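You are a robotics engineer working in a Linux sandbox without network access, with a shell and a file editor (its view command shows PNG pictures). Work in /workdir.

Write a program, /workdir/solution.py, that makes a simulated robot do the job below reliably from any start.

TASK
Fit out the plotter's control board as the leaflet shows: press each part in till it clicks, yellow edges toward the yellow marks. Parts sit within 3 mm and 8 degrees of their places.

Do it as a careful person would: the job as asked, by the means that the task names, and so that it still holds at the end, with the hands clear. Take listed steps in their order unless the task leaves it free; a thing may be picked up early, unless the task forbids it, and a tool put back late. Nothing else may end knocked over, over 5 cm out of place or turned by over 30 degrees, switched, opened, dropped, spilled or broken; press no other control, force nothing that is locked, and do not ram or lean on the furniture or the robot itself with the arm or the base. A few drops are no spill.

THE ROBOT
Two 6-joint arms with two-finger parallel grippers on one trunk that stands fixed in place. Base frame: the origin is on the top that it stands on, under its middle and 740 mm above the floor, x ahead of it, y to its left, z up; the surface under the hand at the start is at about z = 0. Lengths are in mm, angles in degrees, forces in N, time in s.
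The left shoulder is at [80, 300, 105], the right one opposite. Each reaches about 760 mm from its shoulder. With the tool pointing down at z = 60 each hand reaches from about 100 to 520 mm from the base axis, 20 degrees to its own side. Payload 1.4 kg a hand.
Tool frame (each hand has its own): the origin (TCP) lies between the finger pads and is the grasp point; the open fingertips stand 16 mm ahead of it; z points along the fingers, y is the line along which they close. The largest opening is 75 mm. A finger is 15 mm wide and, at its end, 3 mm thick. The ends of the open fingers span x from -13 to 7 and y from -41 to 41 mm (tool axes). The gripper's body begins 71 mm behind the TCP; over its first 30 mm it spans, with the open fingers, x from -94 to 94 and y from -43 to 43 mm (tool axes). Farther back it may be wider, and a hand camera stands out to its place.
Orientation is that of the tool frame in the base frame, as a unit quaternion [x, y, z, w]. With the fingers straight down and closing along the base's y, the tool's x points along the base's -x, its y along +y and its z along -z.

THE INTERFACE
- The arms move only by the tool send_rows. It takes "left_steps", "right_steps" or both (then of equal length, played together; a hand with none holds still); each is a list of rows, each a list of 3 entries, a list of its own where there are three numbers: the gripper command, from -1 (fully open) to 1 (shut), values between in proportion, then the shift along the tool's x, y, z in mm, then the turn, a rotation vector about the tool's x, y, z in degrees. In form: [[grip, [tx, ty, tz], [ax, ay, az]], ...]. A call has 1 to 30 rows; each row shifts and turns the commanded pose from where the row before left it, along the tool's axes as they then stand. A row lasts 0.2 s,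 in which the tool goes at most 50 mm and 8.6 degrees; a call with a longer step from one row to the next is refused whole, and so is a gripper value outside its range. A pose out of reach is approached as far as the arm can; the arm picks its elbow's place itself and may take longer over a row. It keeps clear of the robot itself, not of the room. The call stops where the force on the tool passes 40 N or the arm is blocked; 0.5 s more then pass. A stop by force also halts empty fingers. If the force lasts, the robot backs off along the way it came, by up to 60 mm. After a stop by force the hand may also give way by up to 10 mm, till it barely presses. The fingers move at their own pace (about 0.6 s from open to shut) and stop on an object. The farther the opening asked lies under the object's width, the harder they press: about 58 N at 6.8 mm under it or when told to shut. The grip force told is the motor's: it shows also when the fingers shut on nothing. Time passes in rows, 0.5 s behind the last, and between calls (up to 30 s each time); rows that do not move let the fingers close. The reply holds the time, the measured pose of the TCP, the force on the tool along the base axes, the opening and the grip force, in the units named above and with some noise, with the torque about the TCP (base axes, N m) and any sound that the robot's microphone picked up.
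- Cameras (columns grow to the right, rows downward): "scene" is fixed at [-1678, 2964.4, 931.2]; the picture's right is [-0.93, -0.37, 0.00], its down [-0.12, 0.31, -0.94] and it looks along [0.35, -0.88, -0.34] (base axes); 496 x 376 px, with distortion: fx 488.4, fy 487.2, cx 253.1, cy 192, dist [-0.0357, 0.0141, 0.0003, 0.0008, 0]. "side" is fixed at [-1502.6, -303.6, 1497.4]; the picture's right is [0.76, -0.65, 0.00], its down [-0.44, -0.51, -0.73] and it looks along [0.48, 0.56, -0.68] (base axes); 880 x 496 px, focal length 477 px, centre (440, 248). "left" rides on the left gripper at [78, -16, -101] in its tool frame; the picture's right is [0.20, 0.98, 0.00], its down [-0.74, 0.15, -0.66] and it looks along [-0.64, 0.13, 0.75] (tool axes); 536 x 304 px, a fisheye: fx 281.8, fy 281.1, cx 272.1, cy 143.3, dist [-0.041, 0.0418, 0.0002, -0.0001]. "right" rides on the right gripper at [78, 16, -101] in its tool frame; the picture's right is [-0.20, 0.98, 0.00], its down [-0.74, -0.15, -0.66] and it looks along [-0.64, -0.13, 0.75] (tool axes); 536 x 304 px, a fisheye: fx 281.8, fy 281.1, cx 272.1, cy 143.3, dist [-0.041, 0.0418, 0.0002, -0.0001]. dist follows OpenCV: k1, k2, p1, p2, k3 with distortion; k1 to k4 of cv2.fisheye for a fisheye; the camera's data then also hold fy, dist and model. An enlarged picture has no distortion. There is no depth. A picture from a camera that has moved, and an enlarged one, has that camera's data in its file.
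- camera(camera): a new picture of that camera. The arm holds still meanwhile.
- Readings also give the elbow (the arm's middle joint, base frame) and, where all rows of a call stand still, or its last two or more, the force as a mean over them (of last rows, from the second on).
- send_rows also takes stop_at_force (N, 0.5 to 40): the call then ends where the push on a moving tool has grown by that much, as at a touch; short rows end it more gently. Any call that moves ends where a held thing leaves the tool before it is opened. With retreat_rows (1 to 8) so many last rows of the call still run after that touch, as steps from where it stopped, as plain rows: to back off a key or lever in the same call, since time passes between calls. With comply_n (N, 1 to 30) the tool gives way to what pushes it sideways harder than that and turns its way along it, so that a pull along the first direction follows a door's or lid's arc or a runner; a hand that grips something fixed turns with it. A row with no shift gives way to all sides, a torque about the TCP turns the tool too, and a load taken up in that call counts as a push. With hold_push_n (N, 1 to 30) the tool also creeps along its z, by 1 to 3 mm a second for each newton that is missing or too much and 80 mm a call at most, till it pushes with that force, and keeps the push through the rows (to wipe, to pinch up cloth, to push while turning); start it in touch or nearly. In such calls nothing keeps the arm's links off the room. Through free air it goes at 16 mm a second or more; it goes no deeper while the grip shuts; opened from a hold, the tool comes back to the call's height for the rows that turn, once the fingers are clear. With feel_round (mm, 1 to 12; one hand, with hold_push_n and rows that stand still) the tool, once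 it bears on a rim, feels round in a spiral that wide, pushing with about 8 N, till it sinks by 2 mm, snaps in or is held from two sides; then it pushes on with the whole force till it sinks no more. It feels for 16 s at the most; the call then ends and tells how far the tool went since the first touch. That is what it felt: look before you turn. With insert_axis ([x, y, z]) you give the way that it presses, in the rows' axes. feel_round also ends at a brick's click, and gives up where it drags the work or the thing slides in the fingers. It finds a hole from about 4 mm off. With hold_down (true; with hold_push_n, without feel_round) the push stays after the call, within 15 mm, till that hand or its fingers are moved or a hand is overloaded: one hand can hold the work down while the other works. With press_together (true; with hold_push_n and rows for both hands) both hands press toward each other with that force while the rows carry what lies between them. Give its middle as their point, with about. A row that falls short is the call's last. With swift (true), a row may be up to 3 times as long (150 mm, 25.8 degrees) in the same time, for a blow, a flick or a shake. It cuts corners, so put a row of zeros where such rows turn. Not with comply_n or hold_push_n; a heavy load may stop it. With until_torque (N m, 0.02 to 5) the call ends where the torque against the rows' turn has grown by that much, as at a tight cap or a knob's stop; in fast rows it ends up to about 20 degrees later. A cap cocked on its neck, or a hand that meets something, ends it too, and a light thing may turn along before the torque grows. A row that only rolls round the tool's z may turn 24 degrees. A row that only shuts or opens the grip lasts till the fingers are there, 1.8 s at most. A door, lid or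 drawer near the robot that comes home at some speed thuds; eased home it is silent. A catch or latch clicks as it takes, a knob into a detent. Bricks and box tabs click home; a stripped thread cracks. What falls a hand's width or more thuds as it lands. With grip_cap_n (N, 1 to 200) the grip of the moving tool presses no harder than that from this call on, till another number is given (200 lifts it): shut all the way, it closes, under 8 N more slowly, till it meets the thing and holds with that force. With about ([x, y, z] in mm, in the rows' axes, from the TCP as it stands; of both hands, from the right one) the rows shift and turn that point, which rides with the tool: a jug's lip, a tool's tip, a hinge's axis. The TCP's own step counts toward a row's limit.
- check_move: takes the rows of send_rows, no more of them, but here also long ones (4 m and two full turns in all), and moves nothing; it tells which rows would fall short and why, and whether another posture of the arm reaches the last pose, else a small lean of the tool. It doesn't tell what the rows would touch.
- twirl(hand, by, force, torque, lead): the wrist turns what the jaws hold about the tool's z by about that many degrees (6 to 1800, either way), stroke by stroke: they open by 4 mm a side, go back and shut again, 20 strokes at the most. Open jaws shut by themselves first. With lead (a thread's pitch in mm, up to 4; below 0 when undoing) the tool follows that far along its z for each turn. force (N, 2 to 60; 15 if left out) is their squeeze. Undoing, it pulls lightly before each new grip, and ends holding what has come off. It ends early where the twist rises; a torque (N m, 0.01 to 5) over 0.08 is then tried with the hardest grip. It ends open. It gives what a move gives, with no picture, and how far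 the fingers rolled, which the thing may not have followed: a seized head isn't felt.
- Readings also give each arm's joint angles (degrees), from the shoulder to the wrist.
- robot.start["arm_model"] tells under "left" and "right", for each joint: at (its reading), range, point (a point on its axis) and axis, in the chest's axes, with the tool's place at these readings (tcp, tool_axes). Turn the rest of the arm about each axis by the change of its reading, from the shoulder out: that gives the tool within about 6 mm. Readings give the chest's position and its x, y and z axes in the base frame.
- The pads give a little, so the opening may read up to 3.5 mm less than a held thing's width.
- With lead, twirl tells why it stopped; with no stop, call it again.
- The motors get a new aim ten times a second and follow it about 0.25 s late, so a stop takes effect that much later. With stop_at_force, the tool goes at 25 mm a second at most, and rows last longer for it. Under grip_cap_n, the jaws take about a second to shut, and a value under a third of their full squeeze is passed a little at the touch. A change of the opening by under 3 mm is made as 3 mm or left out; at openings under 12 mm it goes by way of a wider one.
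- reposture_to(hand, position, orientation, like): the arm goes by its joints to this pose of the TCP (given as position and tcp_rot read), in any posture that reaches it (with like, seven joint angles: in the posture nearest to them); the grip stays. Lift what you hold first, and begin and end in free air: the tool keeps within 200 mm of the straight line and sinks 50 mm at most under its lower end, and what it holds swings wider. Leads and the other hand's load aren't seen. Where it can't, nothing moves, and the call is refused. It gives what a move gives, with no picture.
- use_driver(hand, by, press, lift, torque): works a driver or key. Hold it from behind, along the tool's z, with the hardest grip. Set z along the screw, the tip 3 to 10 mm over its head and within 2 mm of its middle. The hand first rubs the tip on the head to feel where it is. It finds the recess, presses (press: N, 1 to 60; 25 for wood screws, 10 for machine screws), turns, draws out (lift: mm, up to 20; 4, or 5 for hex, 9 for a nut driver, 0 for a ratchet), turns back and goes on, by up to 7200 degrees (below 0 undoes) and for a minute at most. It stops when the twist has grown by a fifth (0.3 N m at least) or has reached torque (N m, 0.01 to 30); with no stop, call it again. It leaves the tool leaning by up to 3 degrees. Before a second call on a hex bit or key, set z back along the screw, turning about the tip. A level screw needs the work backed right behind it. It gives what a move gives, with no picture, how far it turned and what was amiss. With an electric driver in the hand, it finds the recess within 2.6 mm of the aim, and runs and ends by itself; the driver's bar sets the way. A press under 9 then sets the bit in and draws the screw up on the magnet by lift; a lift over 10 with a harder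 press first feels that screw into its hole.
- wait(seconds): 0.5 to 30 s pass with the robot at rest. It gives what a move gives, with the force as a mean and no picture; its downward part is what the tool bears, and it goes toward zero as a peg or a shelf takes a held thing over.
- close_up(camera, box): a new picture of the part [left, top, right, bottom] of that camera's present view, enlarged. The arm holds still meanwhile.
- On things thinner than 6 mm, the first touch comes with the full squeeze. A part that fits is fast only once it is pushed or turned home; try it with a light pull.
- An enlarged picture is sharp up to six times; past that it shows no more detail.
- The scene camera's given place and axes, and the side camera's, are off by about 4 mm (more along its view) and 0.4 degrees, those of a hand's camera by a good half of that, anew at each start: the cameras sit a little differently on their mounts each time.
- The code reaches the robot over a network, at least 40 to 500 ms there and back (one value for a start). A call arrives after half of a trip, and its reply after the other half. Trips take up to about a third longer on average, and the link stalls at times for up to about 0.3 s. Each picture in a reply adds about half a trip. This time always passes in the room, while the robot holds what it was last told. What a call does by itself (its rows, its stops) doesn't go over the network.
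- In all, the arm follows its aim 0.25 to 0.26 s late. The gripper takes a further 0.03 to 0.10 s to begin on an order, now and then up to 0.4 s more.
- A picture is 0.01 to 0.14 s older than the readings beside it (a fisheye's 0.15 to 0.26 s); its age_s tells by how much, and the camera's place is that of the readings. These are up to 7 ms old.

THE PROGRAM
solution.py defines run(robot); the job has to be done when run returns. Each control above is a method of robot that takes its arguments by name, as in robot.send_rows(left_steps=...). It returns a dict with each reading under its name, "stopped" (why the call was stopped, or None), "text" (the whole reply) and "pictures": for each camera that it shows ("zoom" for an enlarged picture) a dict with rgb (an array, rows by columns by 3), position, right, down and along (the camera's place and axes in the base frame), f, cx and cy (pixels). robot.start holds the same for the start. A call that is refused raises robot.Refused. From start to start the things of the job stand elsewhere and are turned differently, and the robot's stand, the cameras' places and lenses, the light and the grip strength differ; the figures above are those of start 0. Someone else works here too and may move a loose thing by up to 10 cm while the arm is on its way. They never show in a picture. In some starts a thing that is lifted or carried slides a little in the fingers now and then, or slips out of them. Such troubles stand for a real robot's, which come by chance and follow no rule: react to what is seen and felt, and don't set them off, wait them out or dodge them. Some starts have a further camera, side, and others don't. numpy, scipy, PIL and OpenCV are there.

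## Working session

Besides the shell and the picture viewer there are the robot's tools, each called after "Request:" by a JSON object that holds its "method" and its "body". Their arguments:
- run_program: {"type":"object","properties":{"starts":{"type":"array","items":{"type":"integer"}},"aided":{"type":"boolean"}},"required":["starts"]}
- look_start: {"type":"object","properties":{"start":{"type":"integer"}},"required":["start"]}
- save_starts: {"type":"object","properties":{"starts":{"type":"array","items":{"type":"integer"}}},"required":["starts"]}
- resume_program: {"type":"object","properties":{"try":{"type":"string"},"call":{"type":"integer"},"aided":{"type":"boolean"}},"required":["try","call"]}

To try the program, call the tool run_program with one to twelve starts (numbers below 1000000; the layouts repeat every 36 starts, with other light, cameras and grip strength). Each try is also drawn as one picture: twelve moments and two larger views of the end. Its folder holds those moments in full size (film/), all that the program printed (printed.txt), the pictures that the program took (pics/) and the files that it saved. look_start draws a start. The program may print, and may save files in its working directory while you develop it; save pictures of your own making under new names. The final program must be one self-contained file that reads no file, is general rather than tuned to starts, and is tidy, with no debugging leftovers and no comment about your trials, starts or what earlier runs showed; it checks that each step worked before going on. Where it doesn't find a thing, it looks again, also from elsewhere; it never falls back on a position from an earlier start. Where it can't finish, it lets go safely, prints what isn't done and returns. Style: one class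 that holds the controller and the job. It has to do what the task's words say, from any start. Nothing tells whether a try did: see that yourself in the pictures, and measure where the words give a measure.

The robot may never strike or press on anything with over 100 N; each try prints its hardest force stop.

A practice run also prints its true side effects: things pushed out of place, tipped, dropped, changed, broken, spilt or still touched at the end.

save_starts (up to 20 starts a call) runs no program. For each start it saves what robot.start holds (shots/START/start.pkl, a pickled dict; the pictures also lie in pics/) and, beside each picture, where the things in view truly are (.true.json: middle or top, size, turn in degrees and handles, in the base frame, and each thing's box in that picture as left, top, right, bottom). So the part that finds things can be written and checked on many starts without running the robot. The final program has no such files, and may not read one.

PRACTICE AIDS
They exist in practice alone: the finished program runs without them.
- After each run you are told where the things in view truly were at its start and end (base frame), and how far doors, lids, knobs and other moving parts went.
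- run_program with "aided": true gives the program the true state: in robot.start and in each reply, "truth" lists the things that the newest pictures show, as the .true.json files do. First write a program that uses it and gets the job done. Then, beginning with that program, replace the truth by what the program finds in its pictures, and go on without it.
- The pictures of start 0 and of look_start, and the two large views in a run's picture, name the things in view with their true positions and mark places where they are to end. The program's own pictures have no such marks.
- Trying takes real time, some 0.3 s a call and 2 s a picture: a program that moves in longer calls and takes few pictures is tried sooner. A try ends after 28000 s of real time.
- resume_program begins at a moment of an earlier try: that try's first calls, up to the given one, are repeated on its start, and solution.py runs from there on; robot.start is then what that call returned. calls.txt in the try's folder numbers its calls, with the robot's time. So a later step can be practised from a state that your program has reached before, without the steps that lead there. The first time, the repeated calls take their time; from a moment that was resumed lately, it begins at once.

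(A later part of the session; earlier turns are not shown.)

Request:
{"method": "run_program", "body": {"starts": [144,148,150,151,153,155,156,157,158,159,160,162]}}

```text
start 144: the program ran to its end; ended at 1691 s after 1029 calls; force stops 0; side effects: none; picture: runs/049_start144/film.png
truly, at the start (base frame, mm): controller module middle [492.0, 237.0, 9.0], turned 74.0 degrees; display module middle [405.0, 40.0, 19.0], turned -113.0 degrees; stepper driver module middle [389.0, 356.0, 12.0], turned -61.0 degrees; stepper driver module middle [440.0, 201.0, 13.0], turned 96.0 degrees; purple fuse middle [273.0, 173.0, 2.0], turned -68.0 degrees; relay middle [482.0, -123.0, 8.0], turned 90.0 degrees; motor plug middle [363.0, -248.0, 12.0], turned 179.0 degrees; motor plug middle [505.0, -215.0, 7.0], turned -147.0 degrees; motor plug middle [224.0, -257.0, 7.0], turned 29.0 degrees; parts holder middle [341.0, 334.0, 8.0], turned -96.0 degrees; parts holder middle [334.0, -214.0, 8.0], turned -92.0 degrees; leaflet middle [658.0, 79.0, 133.0], turned -91.0 degrees
truly, at the end (base frame, mm): controller module middle [283.0, 96.0, 30.0], turned -90.0 degrees; display module middle [285.0, 18.0, 29.0], turned -90.0 degrees; stepper driver module middle [331.0, 20.0, 33.0], turned -90.0 degrees; stepper driver module middle [331.0, 110.0, 33.0], turned -90.0 degrees; stepper driver module middle [331.0, 65.0, 33.0], turned -90.0 degrees; purple fuse middle [331.0, -20.0, 30.0], turned -90.0 degrees; relay middle [331.0, -60.0, 36.0], turned -90.0 degrees; motor plug middle [377.0, 65.0, 31.0], turned -91.0 degrees; motor plug middle [377.0, 20.0, 31.0], turned -90.0 degrees; power plug middle [377.0, -36.0, 31.0], turned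 -91.0 degrees; menu knob middle [283.0, -50.0, 35.0], turned 78.0 degrees; parts holder middle [341.0, 334.0, 8.0], turned -96.0 degrees; parts holder middle [334.0, -214.0, 8.0], turned -92.0 degrees

start 148: the program ran to its end; ended at 1954 s after 1403 calls; force stops 0; side effects: none; picture: runs/049_start148/film.png
truly, at the start (base frame, mm): controller module middle [91.0, 616.0, 9.0], turned -74.0 degrees; display module middle [171.0, 197.0, 8.0], turned -78.0 degrees; stepper driver module middle [505.0, 343.0, 13.0], turned 175.0 degrees; stepper driver module middle [232.0, 411.0, 12.0], turned -67.0 degrees; stepper driver module middle [406.0, 450.0, 13.0], turned 31.0 degrees; purple fuse middle [275.0, 546.0, 7.0], turned -80.0 degrees; relay middle [508.0, 182.0, 8.0], turned 128.0 degrees; motor plug middle [446.0, 121.0, 7.0], turned -108.0 degrees; motor plug middle [509.0, 22.0, 7.0], turned 54.0 degrees; motor plug middle [460.0, 34.0, 7.0], turned 170.0 degrees; power plug middle [495.0, 110.0, 6.0], turned 151.0 degrees; menu knob middle [455.0, 234.0, 9.0], turned -16.0 degrees; parts holder middle [255.0, 467.0, 8.0], turned -108.0 degrees; leaflet middle [664.0, 245.0, 133.0], turned -90.0 degrees; parts holder middle [315.0, -40.0, 8.0], turned -90.0 degrees
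truly, at the end (base frame, mm): controller module middle [283.0, 296.0, 30.0], turned -90.0 degrees; display module middle [285.0, 218.0, 29.0], turned -90.0 degrees; stepper driver module middle [331.0, 265.0, 33.0], turned -90.0 degrees; stepper driver module middle [331.0, 310.0, 33.0], turned -90.0 degrees; stepper driver module middle [331.0, 220.0, 33.0], turned -90.0 degrees; purple fuse middle [331.0, 180.0, 30.0], turned -90.0 degrees; relay middle [331.0, 140.0, 36.0], turned -90.0 degrees; motor plug middle [377.0, 220.0, 31.0], turned -91.0 degrees; motor plug middle [377.0, 265.0, 31.0], turned -90.0 degrees; motor plug middle [377.0, 310.0, 31.0], turned -90.0 degrees; power plug middle [377.0, 164.0, 31.0], turned -90.0 degrees; menu knob middle [283.0, 150.0, 35.0], turned 25.0 degrees; parts holder middle [255.0, 467.0, 8.0], turned -108.0 degrees; parts holder middle [315.0, -40.0, 8.0], turned -90.0 degrees

start 150: the program ran to its end; ended at 1732 s after 1236 calls; force stops 0; side effects: none; picture: runs/049_start150/film.png
truly, at the start (base frame, mm): controller module middle [445.0, 289.0, 9.0], turned -9.0 degrees; display module middle [191.0, 188.0, 8.0], turned 149.0 degrees; stepper driver module middle [167.0, 344.0, 13.0], turned 122.0 degrees; stepper driver module middle [264.0, 403.0, 12.0], turned -97.0 degrees; stepper driver module middle [435.0, 462.0, 13.0], turned 73.0 degrees; purple fuse middle [492.0, 125.0, 2.0], turned 142.0 degrees; relay middle [470.0, -282.0, 8.0], turned 27.0 degrees; motor plug middle [375.0, -145.0, 7.0], turned 30.0 degrees; motor plug middle [571.0, -199.0, 7.0], turned 71.0 degrees; power plug middle [321.0, -166.0, 7.0], turned 44.0 degrees; menu knob middle [443.0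, -154.0, 9.0], turned 158.0 degrees; parts holder middle [315.0, 350.0, 8.0], turned -90.0 degrees; parts holder middle [237.0, -182.0, 8.0], turned -57.0 degrees; leaflet middle [638.0, 81.0, 133.0], turned -88.0 degrees
truly, at the end (base frame, mm): controller module middle [283.0, 146.0, 30.0], turned -90.0 degrees; display module middle [285.0, 68.0, 29.0], turned -90.0 degrees; stepper driver module middle [331.0, 115.0, 33.0], turned -90.0 degrees; stepper driver module middle [331.0, 70.0, 33.0], turned -90.0 degrees; stepper driver module middle [331.0, 160.0, 33.0], turned -90.0 degrees; purple fuse middle [331.0, 30.0, 30.0], turned -90.0 degrees; relay middle [331.0, -10.0, 36.0], turned -90.0 degrees; motor plug middle [377.0, 160.0, 31.0], turned -90.0 degrees; motor plug middle [377.0, 70.0, 31.0], turned -90.0 degrees; motor plug middle [377.0, 115.0, 31.0], turned -90.0 degrees; power plug middle [377.0, 14.0, 31.0], turned -89.0 degrees; menu knob middle [283.0, 0.0, 35.0], turned -144.0 degrees; parts holder middle [315.0, 350.0, 8.0], turned -90.0 degrees; parts holder middle [237.0, -182.0, 8.0], turned -57.0 degrees

start 151: the program ran to its end; ended at 2445 s after 1298 calls; force stops 0; side effects: none; picture: runs/049_start151/film.png
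truly, at the start (base frame, mm): controller module middle [245.0, 208.0, 14.0], turned -54.0 degrees; display module middle [243.0, -263.0, 8.0], turned 77.0 degrees; stepper driver module middle [409.0, 23.0, 13.0], turned 4.0 degrees; stepper driver module middle [437.0, -35.0, 13.0], turned 42.0 degrees; purple fuse middle [484.0, 212.0, 2.0], turned -12.0 degrees; relay middle [462.0, -166.0, 8.0], turned 135.0 degrees; motor plug middle [412.0, -352.0, 7.0], turned -22.0 degrees; motor plug middle [337.0, -255.0, 9.0], turned 118.0 degrees; motor plug middle [419.0, -253.0, 7.0], turned 54.0 degrees; power plug middle [341.0, -136.0, 21.0], turned 161.0 degrees; menu knob middle [410.0, -180.0, 9.0], turned -57.0 degrees; parts holder middle [265.0, -390.0, 8.0], turned -90.0 degrees; leaflet middle [602.0, -213.0, 133.0], turned -91.0 degrees; parts holder middle [251.0, 142.0, 8.0], turned -90.0 degrees
truly, at the end (base frame, mm): controller module middle [233.0, -54.0, 30.0], turned -90.0 degrees; display module middle [235.0, -132.0, 29.0], turned -90.0 degrees; stepper driver module middle [281.0, -40.0, 33.0], turned -90.0 degrees; stepper driver module middle [281.0, -85.0, 33.0], turned -90.0 degrees; stepper driver module middle [281.0, -130.0, 33.0], turned -90.0 degrees; purple fuse middle [281.0, -170.0, 30.0], turned -90.0 degrees; relay middle [281.0, -210.0, 36.0], turned -89.0 degrees; motor plug middle [327.0, -130.0, 31.0], turned -90.0 degrees; motor plug middle [327.0, -85.0, 31.0], turned -89.0 degrees; motor plug middle [327.0, -40.0, 31.0], turned -90.0 degrees; power plug middle [327.0, -186.0, 31.0], turned -89.0 degrees; menu knob middle [233.0, -200.0, 35.0], turned -96.0 degrees; parts holder middle [265.0, -390.0, 8.0], turned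 -90.0 degrees; parts holder middle [252.0, 142.0, 8.0], turned -90.0 degrees

start 153: the program ran to its end; ended at 1668 s after 1207 calls; force stops 0; side effects: none; picture: runs/049_start153/film.png
truly, at the start (base frame, mm): display module middle [504.0, -308.0, 8.0], turned 10.0 degrees; stepper driver module middle [374.0, -47.0, 12.0], turned -6.0 degrees; stepper driver module middle [458.0, -77.0, 13.0], turned -136.0 degrees; stepper driver module middle [434.0, 95.0, 13.0], turned -121.0 degrees; purple fuse middle [396.0, 6.0, 2.0], turned -1.0 degrees; relay middle [338.0, -387.0, 16.0], turned -112.0 degrees; motor plug middle [452.0, -428.0, 7.0], turned -120.0 degrees; motor plug middle [302.0, -355.0, 12.0], turned 147.0 degrees; motor plug middle [399.0, -304.0, 8.0], turned -12.0 degrees; power plug middle [481.0, -180.0, 6.0], turned -153.0 degrees; menu knob middle [174.0, -489.0, 9.0], turned 10.0 degrees; parts holder middle [300.0, -407.0, 8.0], turned -97.0 degrees; parts holder middle [315.0, 100.0, 8.0], turned -90.0 degrees; leaflet middle [644.0, -116.0, 133.0], turned -92.0 degrees
truly, at the end (base frame, mm): display module middle [285.0, -182.0, 29.0], turned -90.0 degrees; stepper driver module middle [331.0, -180.0, 33.0], turned -90.0 degrees; stepper driver module middle [331.0, -135.0, 33.0], turned -90.0 degrees; purple fuse middle [331.0, -220.0, 30.0], turned 90.0 degrees; relay middle [331.0, -260.0, 36.0], turned -90.0 degrees; motor plug middle [377.0, -135.0, 31.0], turned -90.0 degrees; motor plug middle [377.0, -90.0, 31.0], turned -90.0 degrees; motor plug middle [377.0, -180.0, 31.0], turned -90.0 degrees; power plug middle [377.0, -236.0, 31.0], turned -90.0 degrees; menu knob middle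 [283.0, -250.0, 35.0], turned -134.0 degrees; parts holder middle [300.0, -407.0, 8.0], turned -97.0 degrees; parts holder middle [315.0, 100.0, 8.0], turned -90.0 degrees

start 155: the program ran to its end; ended at 2040 s after 1397 calls; force stops 1, the hardest at 40 N; side effects: none; picture: runs/049_start155/film.png
truly, at the start (base frame, mm): controller module middle [376.0, 207.0, 14.0], turned 25.0 degrees; display module middle [384.0, -92.0, 18.0], turned -59.0 degrees; stepper driver module middle [416.0, 16.0, 11.0], turned -17.0 degrees; stepper driver module middle [518.0, 299.0, 13.0], turned -51.0 degrees; purple fuse middle [445.0, 140.0, 2.0], turned 46.0 degrees; relay middle [486.0, -220.0, 8.0], turned -131.0 degrees; motor plug middle [516.0, 26.0, 7.0], turned -173.0 degrees; motor plug middle [465.0, 67.0, 7.0], turned -31.0 degrees; motor plug middle [422.0, -220.0, 7.0], turned -106.0 degrees; menu knob middle [160.0, -123.0, 9.0], turned -144.0 degrees; parts holder middle [357.0, 287.0, 8.0], turned -114.0 degrees; parts holder middle [315.0, -240.0, 8.0], turned -90.0 degrees; leaflet middle [656.0, 10.0, 133.0], turned -88.0 degrees
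truly, at the end (base frame, mm): controller module middle [283.0, 96.0, 30.0], turned -90.0 degrees; display module middle [285.0, 18.0, 29.0], turned -90.0 degrees; stepper driver module middle [331.0, 20.0, 33.0], turned -90.0 degrees; stepper driver module middle [331.0, 110.0, 33.0], turned -90.0 degrees; stepper driver module middle [331.0, 65.0, 33.0], turned -90.0 degrees; purple fuse middle [331.0, -20.0, 30.0], turned -90.0 degrees; relay middle [331.0, -60.0, 36.0], turned -90.0 degrees; motor plug middle [377.0, 20.0, 31.0], turned -90.0 degrees; motor plug middle [377.0, 65.0, 31.0], turned -90.0 degrees; motor plug middle [377.0, 110.0, 31.0], turned -90.0 degrees; power plug middle [377.0, -36.0, 31.0], turned -90.0 degrees; menu knob middle [283.0, -50.0, 35.0], turned -162.0 degrees; parts holder middle [357.0, 287.0, 8.0], turned -114.0 degrees; parts holder middle [315.0, -240.0, 8.0], turned -90.0 degrees

start 156: the program ran to its end; ended at 1775 s after 1312 calls; force stops 0; side effects: none; picture: runs/049_start156/film.png
truly, at the start (base frame, mm): controller module middle [225.0, 332.0, 19.0], turned -107.0 degrees; display module middle [432.0, -24.0, 8.0], turned 125.0 degrees; stepper driver module middle [379.0, 319.0, 13.0], turned -10.0 degrees; purple fuse middle [419.0, 324.0, 2.0], turned 169.0 degrees; relay middle [413.0, -199.0, 13.0], turned -4.0 degrees; motor plug middle [315.0, -5.0, 12.0], turned -36.0 degrees; parts holder middle [350.0, -163.0, 8.0], turned -87.0 degrees; parts holder middle [209.0, 410.0, 8.0], turned -107.0 degrees; leaflet middle [651.0, 119.0, 133.0], turned -94.0 degrees
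truly, at the end (base frame, mm): controller module middle [283.0, 196.0, 30.0], turned -90.0 degrees; display module middle [285.0, 118.0, 29.0], turned -90.0 degrees; stepper driver module middle [331.0, 210.0, 33.0], turned -90.0 degrees; stepper driver module middle [331.0, 120.0, 33.0], turned -90.0 degrees; stepper driver module middle [331.0, 165.0, 33.0], turned -90.0 degrees; purple fuse middle [331.0, 80.0, 30.0], turned -90.0 degrees; relay middle [331.0, 40.0, 36.0], turned -90.0 degrees; motor plug middle [377.0, 165.0, 31.0], turned -90.0 degrees; motor plug middle [377.0, 120.0, 31.0], turned -90.0 degrees; motor plug middle [377.0, 210.0, 31.0], turned -90.0 degrees; power plug middle [377.0, 64.0, 31.0], turned -90.0 degrees; menu knob middle [283.0, 50.0, 35.0], turned 124.0 degrees; parts holder middle [209.0, 410.0, 8.0], turned -107.0 degrees; parts holder middle [350.0, -163.0, 8.0], turned -87.0 degrees

start 157: the program ran to its end; ended at 3561 s after 1383 calls; force stops 1, the hardest at 40 N; side effects: none; picture: runs/049_start157/film.png
truly, at the start (base frame, mm): controller module middle [152.0, 469.0, 9.0], turned 110.0 degrees; display module middle [131.0, -64.0, 8.0], turned 23.0 degrees; stepper driver module middle [250.0, 468.0, 13.0], turned -90.0 degrees; stepper driver module middle [458.0, 242.0, 13.0], turned -106.0 degrees; relay middle [264.0, -259.0, 12.0], turned -175.0 degrees; motor plug middle [110.0, -167.0, 7.0], turned 118.0 degrees; motor plug middle [330.0, -31.0, 21.0], turned 21.0 degrees; motor plug middle [250.0, -54.0, 8.0], turned -28.0 degrees; menu knob middle [379.0, 186.0, 9.0], turned -148.0 degrees; parts holder middle [265.0, 350.0, 8.0], turned -90.0 degrees; parts holder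 middle [322.0, -175.0, 8.0], turned -85.0 degrees; leaflet middle [590.0, -18.0, 133.0], turned -95.0 degrees
truly, at the end (base frame, mm): controller module middle [233.0, 146.0, 30.0], turned -90.0 degrees; display module middle [235.0, 68.0, 29.0], turned -90.0 degrees; stepper driver module middle [281.0, 160.0, 33.0], turned -90.0 degrees; stepper driver module middle [281.0, 115.0, 33.0], turned -90.0 degrees; stepper driver module middle [281.0, 70.0, 33.0], turned -90.0 degrees; purple fuse middle [281.0, 30.0, 30.0], turned -90.0 degrees; relay middle [281.0, -10.0, 36.0], turned -90.0 degrees; motor plug middle [327.0, 70.0, 31.0], turned -91.0 degrees; motor plug middle [327.0, 115.0, 31.0], turned -91.0 degrees; motor plug middle [327.0, 160.0, 31.0], turned -90.0 degrees; power plug middle [327.0, 14.0, 31.0], turned -90.0 degrees; menu knob middle [233.0, 0.0, 35.0], turned -103.0 degrees; parts holder middle [265.0, 350.0, 8.0], turned -90.0 degrees; parts holder middle [322.0, -175.0, 8.0], turned -85.0 degrees

start 158: the program ran to its end; ended at 4563 s after 1423 calls; force stops 0; side effects: none; picture: runs/049_start158/film.png
truly, at the start (base frame, mm): controller module middle [351.0, 260.0, 12.0], turned -6.0 degrees; stepper driver module middle [475.0, -149.0, 13.0], turned 21.0 degrees; stepper driver module middle [224.0, 221.0, 12.0], turned 121.0 degrees; purple fuse middle [388.0, 105.0, 2.0], turned 169.0 degrees; motor plug middle [447.0, 78.0, 7.0], turned -130.0 degrees; motor plug middle [317.0, -144.0, 21.0], turned 133.0 degrees; motor plug middle [265.0, -277.0, 8.0], turned -131.0 degrees; power plug middle [441.0, -372.0, 6.0], turned 91.0 degrees; parts holder middle [278.0, 235.0, 8.0], turned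 -84.0 degrees; parts holder middle [289.0, -387.0, 8.0], turned -102.0 degrees; leaflet middle [607.0, -142.0, 133.0], turned -87.0 degrees
truly, at the end (base frame, mm): controller module middle [283.0, -4.0, 30.0], turned -90.0 degrees; display module middle [285.0, -82.0, 29.0], turned -90.0 degrees; stepper driver module middle [331.0, -35.0, 33.0], turned -90.0 degrees; stepper driver module middle [331.0, -80.0, 33.0], turned -90.0 degrees; stepper driver module middle [331.0, 10.0, 33.0], turned -90.0 degrees; purple fuse middle [331.0, -120.0, 30.0], turned -90.0 degrees; relay middle [331.0, -160.0, 36.0], turned -89.0 degrees; motor plug middle [377.0, 10.0, 31.0], turned -91.0 degrees; motor plug middle [377.0, -35.0, 31.0], turned -90.0 degrees; power plug middle [377.0, -136.0, 31.0], turned -90.0 degrees; menu knob middle [283.0, -150.0, 35.0], turned -138.0 degrees; parts holder middle [289.0, -387.0, 8.0], turned -102.0 degrees; parts holder middle [284.0, 235.0, 8.0], turned -83.0 degrees

start 159: the program ran to its end; ended at 2508 s after 1297 calls; force stops 0; side effects: none; picture: runs/049_start159/film.png
truly, at the start (base frame, mm): controller module middle [453.0, 53.0, 9.0], turned -63.0 degrees; display module middle [400.0, 138.0, 19.0], turned 128.0 degrees; stepper driver module middle [411.0, 483.0, 13.0], turned 39.0 degrees; stepper driver module middle [214.0, 358.0, 12.0], turned -178.0 degrees; purple fuse middle [330.0, 456.0, 2.0], turned -53.0 degrees; relay middle [436.0, -297.0, 8.0], turned 137.0 degrees; motor plug middle [447.0, 221.0, 7.0], turned -14.0 degrees; motor plug middle [303.0, -8.0, 9.0], turned -117.0 degrees; motor plug middle [243.0, -219.0, 12.0], turned 133.0 degrees; menu knob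 middle [402.0, -164.0, 9.0], turned 53.0 degrees; parts holder middle [294.0, -144.0, 8.0], turned -87.0 degrees; parts holder middle [211.0, 387.0, 8.0], turned -90.0 degrees; leaflet middle [621.0, 81.0, 133.0], turned -102.0 degrees
truly, at the end (base frame, mm): controller module middle [283.0, 196.0, 30.0], turned -90.0 degrees; display module middle [285.0, 118.0, 29.0], turned -90.0 degrees; stepper driver module middle [331.0, 165.0, 33.0], turned -90.0 degrees; stepper driver module middle [331.0, 120.0, 33.0], turned -91.0 degrees; stepper driver module middle [331.0, 210.0, 33.0], turned -90.0 degrees; purple fuse middle [331.0, 80.0, 30.0], turned -90.0 degrees; relay middle [331.0, 40.0, 36.0], turned -90.0 degrees; motor plug middle [377.0, 120.0, 31.0], turned -90.0 degrees; motor plug middle [377.0, 210.0, 31.0], turned -90.0 degrees; motor plug middle [377.0, 165.0, 31.0], turned -90.0 degrees; power plug middle [377.0, 64.0, 31.0], turned -90.0 degrees; menu knob middle [283.0, 50.0, 35.0], turned 84.0 degrees; parts holder middle [211.0, 387.0, 8.0], turned -90.0 degrees; parts holder middle [294.0, -144.0, 8.0], turned -87.0 degrees

start 160: the program ran to its end; ended at 1467 s after 1075 calls; force stops 0; side effects: none; picture: runs/049_start160/film.png
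truly, at the start (base frame, mm): controller module middle [86.0, 64.0, 9.0], turned 112.0 degrees; display module middle [463.0, -147.0, 8.0], turned 114.0 degrees; stepper driver module middle [440.0, 21.0, 13.0], turned 64.0 degrees; relay middle [424.0, -69.0, 8.0], turned 152.0 degrees; motor plug middle [184.0, -79.0, 10.0], turned -178.0 degrees; motor plug middle [115.0, -168.0, 7.0], turned 4.0 degrees; motor plug middle [336.0, -155.0, 8.0], turned -31.0 degrees; power plug middle [332.0, -430.0, 6.0], turned -178.0 degrees; menu knob middle [417.0, -246.0, 9.0], turned -168.0 degrees; parts holder middle [265.0, -290.0, 8.0], turned -90.0 degrees; parts holder middle [265.0, 250.0, 8.0], turned -90.0 degrees; leaflet middle [603.0, -44.0, 133.0], turned -88.0 degrees
truly, at the end (base frame, mm): controller module middle [233.0, 46.0, 30.0], turned -90.0 degrees; display module middle [235.0, -32.0, 29.0], turned -90.0 degrees; stepper driver module middle [281.0, 15.0, 33.0], turned -90.0 degrees; stepper driver module middle [281.0, -30.0, 33.0], turned -90.0 degrees; purple fuse middle [281.0, -70.0, 30.0], turned 90.0 degrees; relay middle [281.0, -110.0, 36.0], turned -91.0 degrees; motor plug middle [327.0, 15.0, 31.0], turned -90.0 degrees; motor plug middle [327.0, -30.0, 31.0], turned -90.0 degrees; motor plug middle [327.0, 60.0, 31.0], turned -90.0 degrees; power plug middle [327.0, -86.0, 31.0], turned -90.0 degrees; menu knob middle [233.0, -100.0, 35.0], turned 45.0 degrees; parts holder middle [265.0, -290.0, 8.0], turned -90.0 degrees; parts holder middle [265.0, 250.0, 8.0], turned -90.0 degrees

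start 162: the program ran to its end; ended at 2988 s after 1331 calls; force stops 0; side effects: none; picture: runs/049_start162/film.png
truly, at the start (base frame, mm): controller module middle [419.0, 135.0, 9.0], turned 53.0 degrees; display module middle [452.0, -324.0, 8.0], turned 141.0 degrees; stepper driver module middle [420.0, -142.0, 10.0], turned -2.0 degrees; stepper driver module middle [294.0, 91.0, 13.0], turned 43.0 degrees; stepper driver module middle [367.0, 399.0, 13.0], turned 31.0 degrees; relay middle [471.0, -178.0, 8.0], turned -173.0 degrees; motor plug middle [282.0, -51.0, 21.0], turned 66.0 degrees; motor plug middle [390.0, -508.0, 7.0], turned 84.0 degrees; menu knob middle [453.0, -257.0, 9.0], turned 105.0 degrees; parts holder middle [315.0, -340.0, 8.0], turned -90.0 degrees; parts holder middle [315.0, 200.0, 8.0], turned -90.0 degrees; leaflet middle [647.0, -195.0, 133.0], turned -94.0 degrees
truly, at the end (base frame, mm): controller module middle [283.0, -4.0, 30.0], turned -90.0 degrees; display module middle [285.0, -82.0, 29.0], turned -90.0 degrees; stepper driver module middle [331.0, -80.0, 33.0], turned -90.0 degrees; stepper driver module middle [331.0, -35.0, 33.0], turned -90.0 degrees; purple fuse middle [331.0, -120.0, 30.0], turned -90.0 degrees; relay middle [331.0, -160.0, 36.0], turned -89.0 degrees; motor plug middle [377.0, -35.0, 31.0], turned -90.0 degrees; motor plug middle [377.0, 10.0, 31.0], turned -90.0 degrees; power plug middle [377.0, -136.0, 31.0], turned -90.0 degrees; menu knob middle [283.0, -150.0, 35.0], turned -52.0 degrees; parts holder middle [315.0, -340.0, 8.0], turned -90.0 degrees; parts holder middle [315.0, 200.0, 8.0], turned -90.0 degrees
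```

```bash
cd /workdir; for d in runs/049_start*; do echo "== $d: $(grep -c SETBACK $d/log.txt) setbacks; $(grep -c 'left the fingers' $d/log.txt) left; $(grep DONE $d/log.txt | tail -1 | cut -c1-200)"; tail -n 3 $d/printed.txt | cut -c1-200; done
```

```text
== runs/049_start144: 0 setbacks; 0 left; [1691 c1029 v216] DONE [0, 1, 2, 3, 4, 5, 6, 7, 8, 9, 10, 11]
== runs/049_start148: 10 setbacks; 1 left; [1954 c1403 v306] DONE [0, 1, 2, 3, 4, 5, 6, 7, 8, 9, 10, 11]
== runs/049_start150: 6 setbacks; 0 left; [1732 c1236 v256] DONE [0, 1, 2, 3, 4, 5, 6, 7, 8, 9, 10, 11]
== runs/049_start151: 4 setbacks; 0 left; [2445 c1298 v255] DONE [0, 1, 2, 3, 4, 5, 6, 7, 8, 9, 10, 11]
== runs/049_start153: 0 setbacks; 0 left; [1668 c1207 v254] DONE [0, 1, 2, 3, 4, 5, 6, 7, 8, 9, 10, 11]
== runs/049_start155: 9 setbacks; 0 left; [2040 c1397 v303] DONE [0, 1, 2, 3, 4, 5, 6, 7, 8, 9, 10, 11]
== runs/049_start156: 6 setbacks; 1 left; [1775 c1312 v286] DONE [0, 1, 2, 3, 4, 5, 6, 7, 8, 9, 10, 11]
== runs/049_start157: 13 setbacks; 1 left; [3561 c1383 v263] DONE [0, 1, 2, 3, 4, 5, 6, 7, 8, 9, 10, 11]
== runs/049_start158: 6 setbacks; 0 left; [4563 c1423 v260] DONE [0, 1, 2, 3, 4, 5, 6, 7, 8, 9, 10, 11]
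== runs/049_start159: 7 setbacks; 0 left; [2508 c1297 v261] DONE [0, 1, 2, 3, 4, 5, 6, 7, 8, 9, 10, 11]
== runs/049_start160: 2 setbacks; 0 left; [1467 c1075 v229] DONE [0, 1, 2, 3, 4, 5, 6, 7, 8, 9, 10, 11]
== runs/049_start162: 1 setbacks; 0 left; [2988 c1331 v248] DONE [0, 1, 2, 3, 4, 5, 6, 7, 8, 9, 10, 11]
```

```bash
cd /workdir; ls runs/049_start153; for d in runs/049_start*; do echo "== $d"; grep -h SETBACK $d/log.txt | cut -c1-170; done
```

```text
calib.pkl
calls.txt
film
film.png
fits.pkl
log.txt
moves.pkl
pics
printed.txt
solution.py
start.pkl
state0102.pkl
state0118.pkl
state0146.pkl
state0158.pkl
state0199.pkl
state0217.pkl
state0243.pkl
state0287.pkl
state0306.pkl
state0337.pkl
state0372.pkl
state0396.pkl
state0413.pkl
state0439.pkl
state0468.pkl
state0484.pkl
state0498.pkl
state0518.pkl
state0544.pkl
state0554.pkl
state0572.pkl
state0598.pkl
state0649.pkl
state0664.pkl
state0696.pkl
state0727.pkl
state0751.pkl
state0762.pkl
state0788.pkl
state0832.pkl
state0852.pkl
state0884.pkl
state0911.pkl
state0938.pkl
state0955.pkl
state0980.pkl
state1007.pkl
state1030.pkl
state1045.pkl
state1059.pkl
state1079.pkl
state1105.pkl
state1126.pkl
state1157.pkl
state1172.pkl
view000.pkl
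view001.pkl
view002.pkl
view003.pkl
view004.pkl
view005.pkl
view006.pkl
view007.pkl
view008.pkl
view009.pkl
view010.pkl
view011.pkl
view012.pkl
view013.pkl
view014.pkl
view015.pkl
view016.pkl
view017.pkl
view018.pkl
view019.pkl
view020.pkl
view021.pkl
view022.pkl
view023.pkl
view024.pkl
view025.pkl
view026.pkl
view027.pkl
view028.pkl
view029.pkl
view030.pkl
view031.pkl
view032.pkl
view033.pkl
view034.pkl
view035.pkl
view036.pkl
view037.pkl
view038.pkl
view039.pkl
view040.pkl
view041.pkl
view042.pkl
view043.pkl
view044.pkl
view045.pkl
view046.pkl
view047.pkl
view048.pkl
view049.pkl
view050.pkl
view051.pkl
view052.pkl
view053.pkl
view054.pkl
view055.pkl
view056.pkl
view057.pkl
view058.pkl
view059.pkl
view060.pkl
view061.pkl
view062.pkl
view063.pkl
view064.pkl
view065.pkl
view066.pkl
view067.pkl
view068.pkl
view069.pkl
view070.pkl
view071.pkl
view072.pkl
view073.pkl
view074.pkl
view075.pkl
view076.pkl
view077.pkl
view078.pkl
view079.pkl
view080.pkl
view081.pkl
view082.pkl
view083.pkl
view084.pkl
view085.pkl
view086.pkl
view087.pkl
view088.pkl
view089.pkl
view090.pkl
view091.pkl
view092.pkl
view093.pkl
view094.pkl
view095.pkl
view096.pkl
view097.pkl
view098.pkl
view099.pkl
view100.pkl
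view101.pkl
view102.pkl
view103.pkl
view104.pkl
view105.pkl
view106.pkl
view107.pkl
view108.pkl
view109.pkl
view110.pkl
view111.pkl
view112.pkl
view113.pkl
view114.pkl
view115.pkl
view116.pkl
view117.pkl
view118.pkl
view119.pkl
view120.pkl
view121.pkl
view122.pkl
view123.pkl
view124.pkl
view125.pkl
view126.pkl
view127.pkl
view128.pkl
view129.pkl
view130.pkl
view131.pkl
view132.pkl
view133.pkl
view134.pkl
view135.pkl
view136.pkl
view137.pkl
view138.pkl
view139.pkl
view140.pkl
view141.pkl
view142.pkl
view143.pkl
view144.pkl
view145.pkl
view146.pkl
view147.pkl
view148.pkl
view149.pkl
view150.pkl
view151.pkl
view152.pkl
view153.pkl
view154.pkl
view155.pkl
view156.pkl
view157.pkl
view158.pkl
view159.pkl
view160.pkl
view161.pkl
view162.pkl
view163.pkl
view164.pkl
view165.pkl
view166.pkl
view167.pkl
view168.pkl
view169.pkl
view170.pkl
view171.pkl
view172.pkl
view173.pkl
view174.pkl
view175.pkl
view176.pkl
view177.pkl
view178.pkl
view179.pkl
view180.pkl
view181.pkl
view182.pkl
view183.pkl
view184.pkl
view185.pkl
view186.pkl
view187.pkl
view188.pkl
view189.pkl
view190.pkl
view191.pkl
view192.pkl
view193.pkl
view194.pkl
view195.pkl
view196.pkl
view197.pkl
view198.pkl
view199.pkl
view200.pkl
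view201.pkl
view202.pkl
view203.pkl
view204.pkl
view205.pkl
view206.pkl
view207.pkl
view208.pkl
view209.pkl
view210.pkl
view211.pkl
view212.pkl
view213.pkl
view214.pkl
view215.pkl
view216.pkl
view217.pkl
view218.pkl
view219.pkl
view220.pkl
view221.pkl
view222.pkl
view223.pkl
view224.pkl
view225.pkl
view226.pkl
view227.pkl
view228.pkl
view229.pkl
view230.pkl
view231.pkl
view232.pkl
view233.pkl
view234.pkl
view235.pkl
view236.pkl
view237.pkl
view238.pkl
view239.pkl
view240.pkl
view241.pkl
view242.pkl
view243.pkl
view244.pkl
view245.pkl
view246.pkl
view247.pkl
view248.pkl
view249.pkl
view250.pkl
view251.pkl
view252.pkl
view253.pkl
view254.pkl
== runs/049_start144
== runs/049_start148
[823 c550 v148]   SETBACK Setback('the part is not where it was') ['advance', 'deliver', 'pass_on', 'hand_over', 'hand_over', 'track', 'track']
[898 c607 v157]   SETBACK Setback('the fingers did not shut on the part') ['advance', 'deliver', 'pass_on', 'hand_over', 'hand_over', 'clasp', 'clasp']
[914 c615 v159]   SETBACK Setback('the part is not where it was') ['advance', 'deliver', 'pass_on', 'hand_over', 'hand_over', 'track', 'track']
[1241 c888 v208]   SETBACK Setback('the arm was stopped on its way') ['advance', 'deliver', 'insert', 'insert', 'travel', 'follow']
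[1246 c890 v208]   SETBACK Setback('the part has left the fingers') ['advance', 'deliver', 'insert', 'insert', 'check_hold']
[1271 c902 v214]   SETBACK Setback('the part is not where it was') ['advance', 'fetch', 'take', 'take', 'track', 'track']
[1301 c924 v218]   SETBACK Setback('the fingers did not shut on the part') ['advance', 'fetch', 'take', 'take', 'clasp', 'clasp']
[1405 c981 v230]   SETBACK Setback('the fingers did not shut on the part') ['advance', 'fetch', 'take', 'take', 'clasp', 'clasp']
[1585 c1121 v258]   SETBACK Setback('the fingers did not shut on the part') ['advance', 'deliver', 'pass_on', 'hand_over', 'hand_over', 'clasp', 'clasp']
[1668 c1188 v272]   SETBACK Setback('the part is not where it was') ['advance', 'fetch', 'take', 'take', 'track', 'track']
== runs/049_start150
[410 c250 v76]   SETBACK Setback('the fingers did not shut on the part') ['advance', 'deliver', 'pass_on', 'hand_over', 'hand_over', 'clasp', 'clasp']
[453 c278 v80]   SETBACK Setback('the fingers did not shut on the part') ['advance', 'deliver', 'pass_on', 'hand_over', 'hand_over', 'clasp', 'clasp']
[666 c442 v108]   SETBACK Setback('the part is the wrong way round') ['advance', 'deliver', 'insert', 'insert', 'sight_fit', 'sight_fit']
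[706 c471 v112]   SETBACK Setback('the fingers did not shut on the part') ['advance', 'deliver', 'pass_on', 'hand_over', 'hand_over', 'clasp', 'clasp']
[881 c604 v137]   SETBACK Setback('the fingers did not shut on the part') ['advance', 'deliver', 'pass_on', 'hand_over', 'hand_over', 'clasp', 'clasp']
[1106 c776 v169]   SETBACK Setback('the part is not where it was') ['advance', 'fetch', 'take', 'take', 'track', 'track']
== runs/049_start151
[620 c171 v53]   SETBACK Setback('the fingers do not get down beside the part') ['advance', 'ease']
[865 c240 v63]   SETBACK Setback('the arm was stopped on its way') ['advance', 'fetch', 'take', 'take', 'unnest', 'descend', 'travel', 'follow']
[1281 c499 v100]   SETBACK Setback('the fingers did not shut on the part') ['advance', 'fetch', 'take', 'take', 'clasp', 'clasp']
[1599 c684 v136]   SETBACK Setback('the fingers did not shut on the part') ['advance', 'deliver', 'pass_on', 'hand_over', 'hand_over', 'clasp', 'clasp']
== runs/049_start153
== runs/049_start155
[1064 c691 v147]   SETBACK Setback('the fingers did not shut on the part') ['advance', 'deliver', 'pass_on', 'hand_over', 'hand_over', 'clasp', 'clasp']
[1206 c806 v168]   SETBACK Setback('the part is not where it was') ['advance', 'fetch', 'take', 'take', 'track', 'track']
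[1225 c815 v172]   SETBACK Setback('the part is not where it was') ['advance', 'fetch', 'take', 'take', 'track', 'track']
[1260 c832 v179]   SETBACK Setback('the part is not where it was') ['advance', 'fetch', 'take', 'take', 'track', 'track']
[1280 c842 v184]   SETBACK Setback('the part is not where it was') ['advance', 'fetch', 'take', 'take', 'track', 'track']
[1374 c882 v195]   SETBACK Setback('the part is not where it was') ['advance', 'fetch', 'take', 'take', 'track', 'track']
[1416 c900 v202]   SETBACK Setback('the part is not where it was') ['advance', 'fetch', 'take', 'take', 'track', 'track']
[1431 c909 v207]   SETBACK Setback('the part is not where it was') ['advance', 'fetch', 'take', 'take', 'track', 'track']
[1974 c1356 v290]   SETBACK Setback('the part is not where it was') ['advance', 'fetch', 'take', 'take', 'track', 'track']
== runs/049_start156
[354 c216 v67]   SETBACK Setback('the controller does not sit in its socket') ['advance', 'deliver', 'insert', 'insert', 'confirm', 'confirm']
[544 c370 v93]   SETBACK Setback('the arm was stopped on its way') ['advance', 'deliver', 'insert', 'insert', 'travel', 'follow']
[547 c372 v93]   SETBACK Setback('the part has left the fingers') ['advance', 'deliver', 'insert', 'insert', 'check_hold']
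[661 c429 v107]   SETBACK Setback('the part is not where it was') ['advance', 'fetch', 'take', 'take', 'track', 'track']
[1177 c820 v186]   SETBACK Setback('the part is not where it was') ['advance', 'fetch', 'take', 'take', 'track', 'track']
[1190 c829 v190]   SETBACK Setback('the part is not where it was') ['advance', 'fetch', 'take', 'take', 'track', 'track']
== runs/049_start157
[226 c114 v44]   SETBACK Setback('the fingers do not get down beside the part') ['advance', 'ease']
[1133 c206 v50]   SETBACK Setback('the motor plug does not yield') ['advance', 'ease']
[1253 c247 v54]   SETBACK Setback('the fingers do not get down beside the part') ['advance', 'ease']
[1275 c265 v56]   SETBACK Setback('the fingers do not get down beside the part') ['advance', 'ease']
[2007 c391 v66]   SETBACK Setback('the fingers do not get down beside the part') ['advance', 'ease']
[2030 c410 v68]   SETBACK Setback('the fingers do not get down beside the part') ['advance', 'ease']
[2052 c429 v70]   SETBACK Setback('the fingers do not get down beside the part') ['advance', 'ease']
[2074 c448 v72]   SETBACK Setback('the fingers do not get down beside the part') ['advance', 'ease']
[2373 c511 v79]   SETBACK Setback('the arm was stopped on its way') ['advance', 'deliver', 'insert', 'insert', 'travel', 'follow']
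[2375 c513 v79]   SETBACK Setback('the part has left the fingers') ['advance', 'deliver', 'insert', 'insert', 'check_hold']
[3017 c988 v178]   SETBACK Setback('the part is not where it was') ['advance', 'fetch', 'take', 'take', 'track', 'track']
[3051 c1012 v182]   SETBACK Setback('the motor plug does not yield') ['advance', 'ease']
[3197 c1108 v204]   SETBACK Setback('the part is not where it was') ['advance', 'fetch', 'take', 'take', 'track', 'track']
== runs/049_start158
[1697 c266 v60]   SETBACK Setback('the motor plug does not yield') ['advance', 'ease']
[3482 c757 v132]   SETBACK Setback('the fingers did not shut on the part') ['advance', 'fetch', 'take', 'take', 'clasp', 'clasp']
[3515 c776 v136]   SETBACK Setback('the fingers did not shut on the part') ['advance', 'fetch', 'take', 'take', 'clasp', 'clasp']
[3549 c795 v140]   SETBACK Setback('the fingers did not shut on the part') ['advance', 'fetch', 'take', 'take', 'clasp', 'clasp']
[3585 c816 v144]   SETBACK Setback('the fingers did not shut on the part') ['advance', 'fetch', 'take', 'take', 'clasp', 'clasp']
[3656 c854 v151]   SETBACK Setback('the fingers did not shut on the part') ['advance', 'fetch', 'take', 'take', 'clasp', 'clasp']
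== runs/049_start159
[434 c161 v58]   SETBACK Setback('the display does not yield') ['advance', 'ease']
[1109 c282 v68]   SETBACK Setback('the display does not yield') ['advance', 'ease']
[1297 c327 v79]   SETBACK Setback('the part is not where it was') ['advance', 'fetch', 'take', 'take', 'track', 'track']
[2225 c1060 v219]   SETBACK Setback('the pose is out of reach') ['advance', 'deliver', 'pass_on', 'hand_over', 'hand_over', 'glide']
[2237 c1068 v221]   SETBACK Setback('the pose is out of reach') ['advance', 'deliver', 'pass_on', 'hand_over', 'hand_over', 'glide']
[2250 c1076 v223]   SETBACK Setback('the pose is out of reach') ['advance', 'deliver', 'pass_on', 'hand_over', 'hand_over', 'glide']
[2353 c1165 v236]   SETBACK Setback('the fingers did not shut on the part') ['advance', 'fetch', 'take', 'take', 'clasp', 'clasp']
== runs/049_start160
[1280 c936 v205]   SETBACK Setback('the fingers did not shut on the part') ['advance', 'deliver', 'pass_on', 'hand_over', 'hand_over', 'clasp', 'clasp']
[1310 c959 v209]   SETBACK Setback('the fingers did not shut on the part') ['advance', 'deliver', 'pass_on', 'hand_over', 'hand_over', 'clasp', 'clasp']
== runs/049_start162
[2465 c958 v174]   SETBACK Setback('the part is not where it was') ['advance', 'fetch', 'take', 'take', 'track', 'track']
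```

```bash
cd /workdir; wc -l src/*.py; cat src/z_run.py
```

```text
   296 src/a_geom.py
   100 src/b_shape.py
     6 src/build.py
    37 src/c_view.py
   196 src/d_seeing.py
   156 src/e_things.py
   222 src/g_search.py
   112 src/h_grasp.py
   143 src/i_jam.py
   234 src/m_arm.py
   141 src/n_look.py
   215 src/o_survey.py
   309 src/p_parts.py
   114 src/p_stuck.py
   246 src/q_fit.py
     2 src/z_run.py
  2529 total
def run(robot):
    Fitter(robot).work()
```

```bash
cd /workdir; ls runs/049_start153/film; python3 - <<'E'
from PIL import Image
im=Image.open('runs/049_start153/film.png'); print(im.size)
E
ls runs/049_start153/pics | tail -5
```

```text
00_0s.png
01_55s.png
02_95s.png
03_168s.png
04_269s.png
05_417s.png
06_579s.png
07_800s.png
08_987s.png
09_1214s.png
10_1421s.png
11_1668s.png
(1280, 1000)
983_zoom.png
984_zoom.json
984_zoom.png
997_zoom.json
997_zoom.png
```

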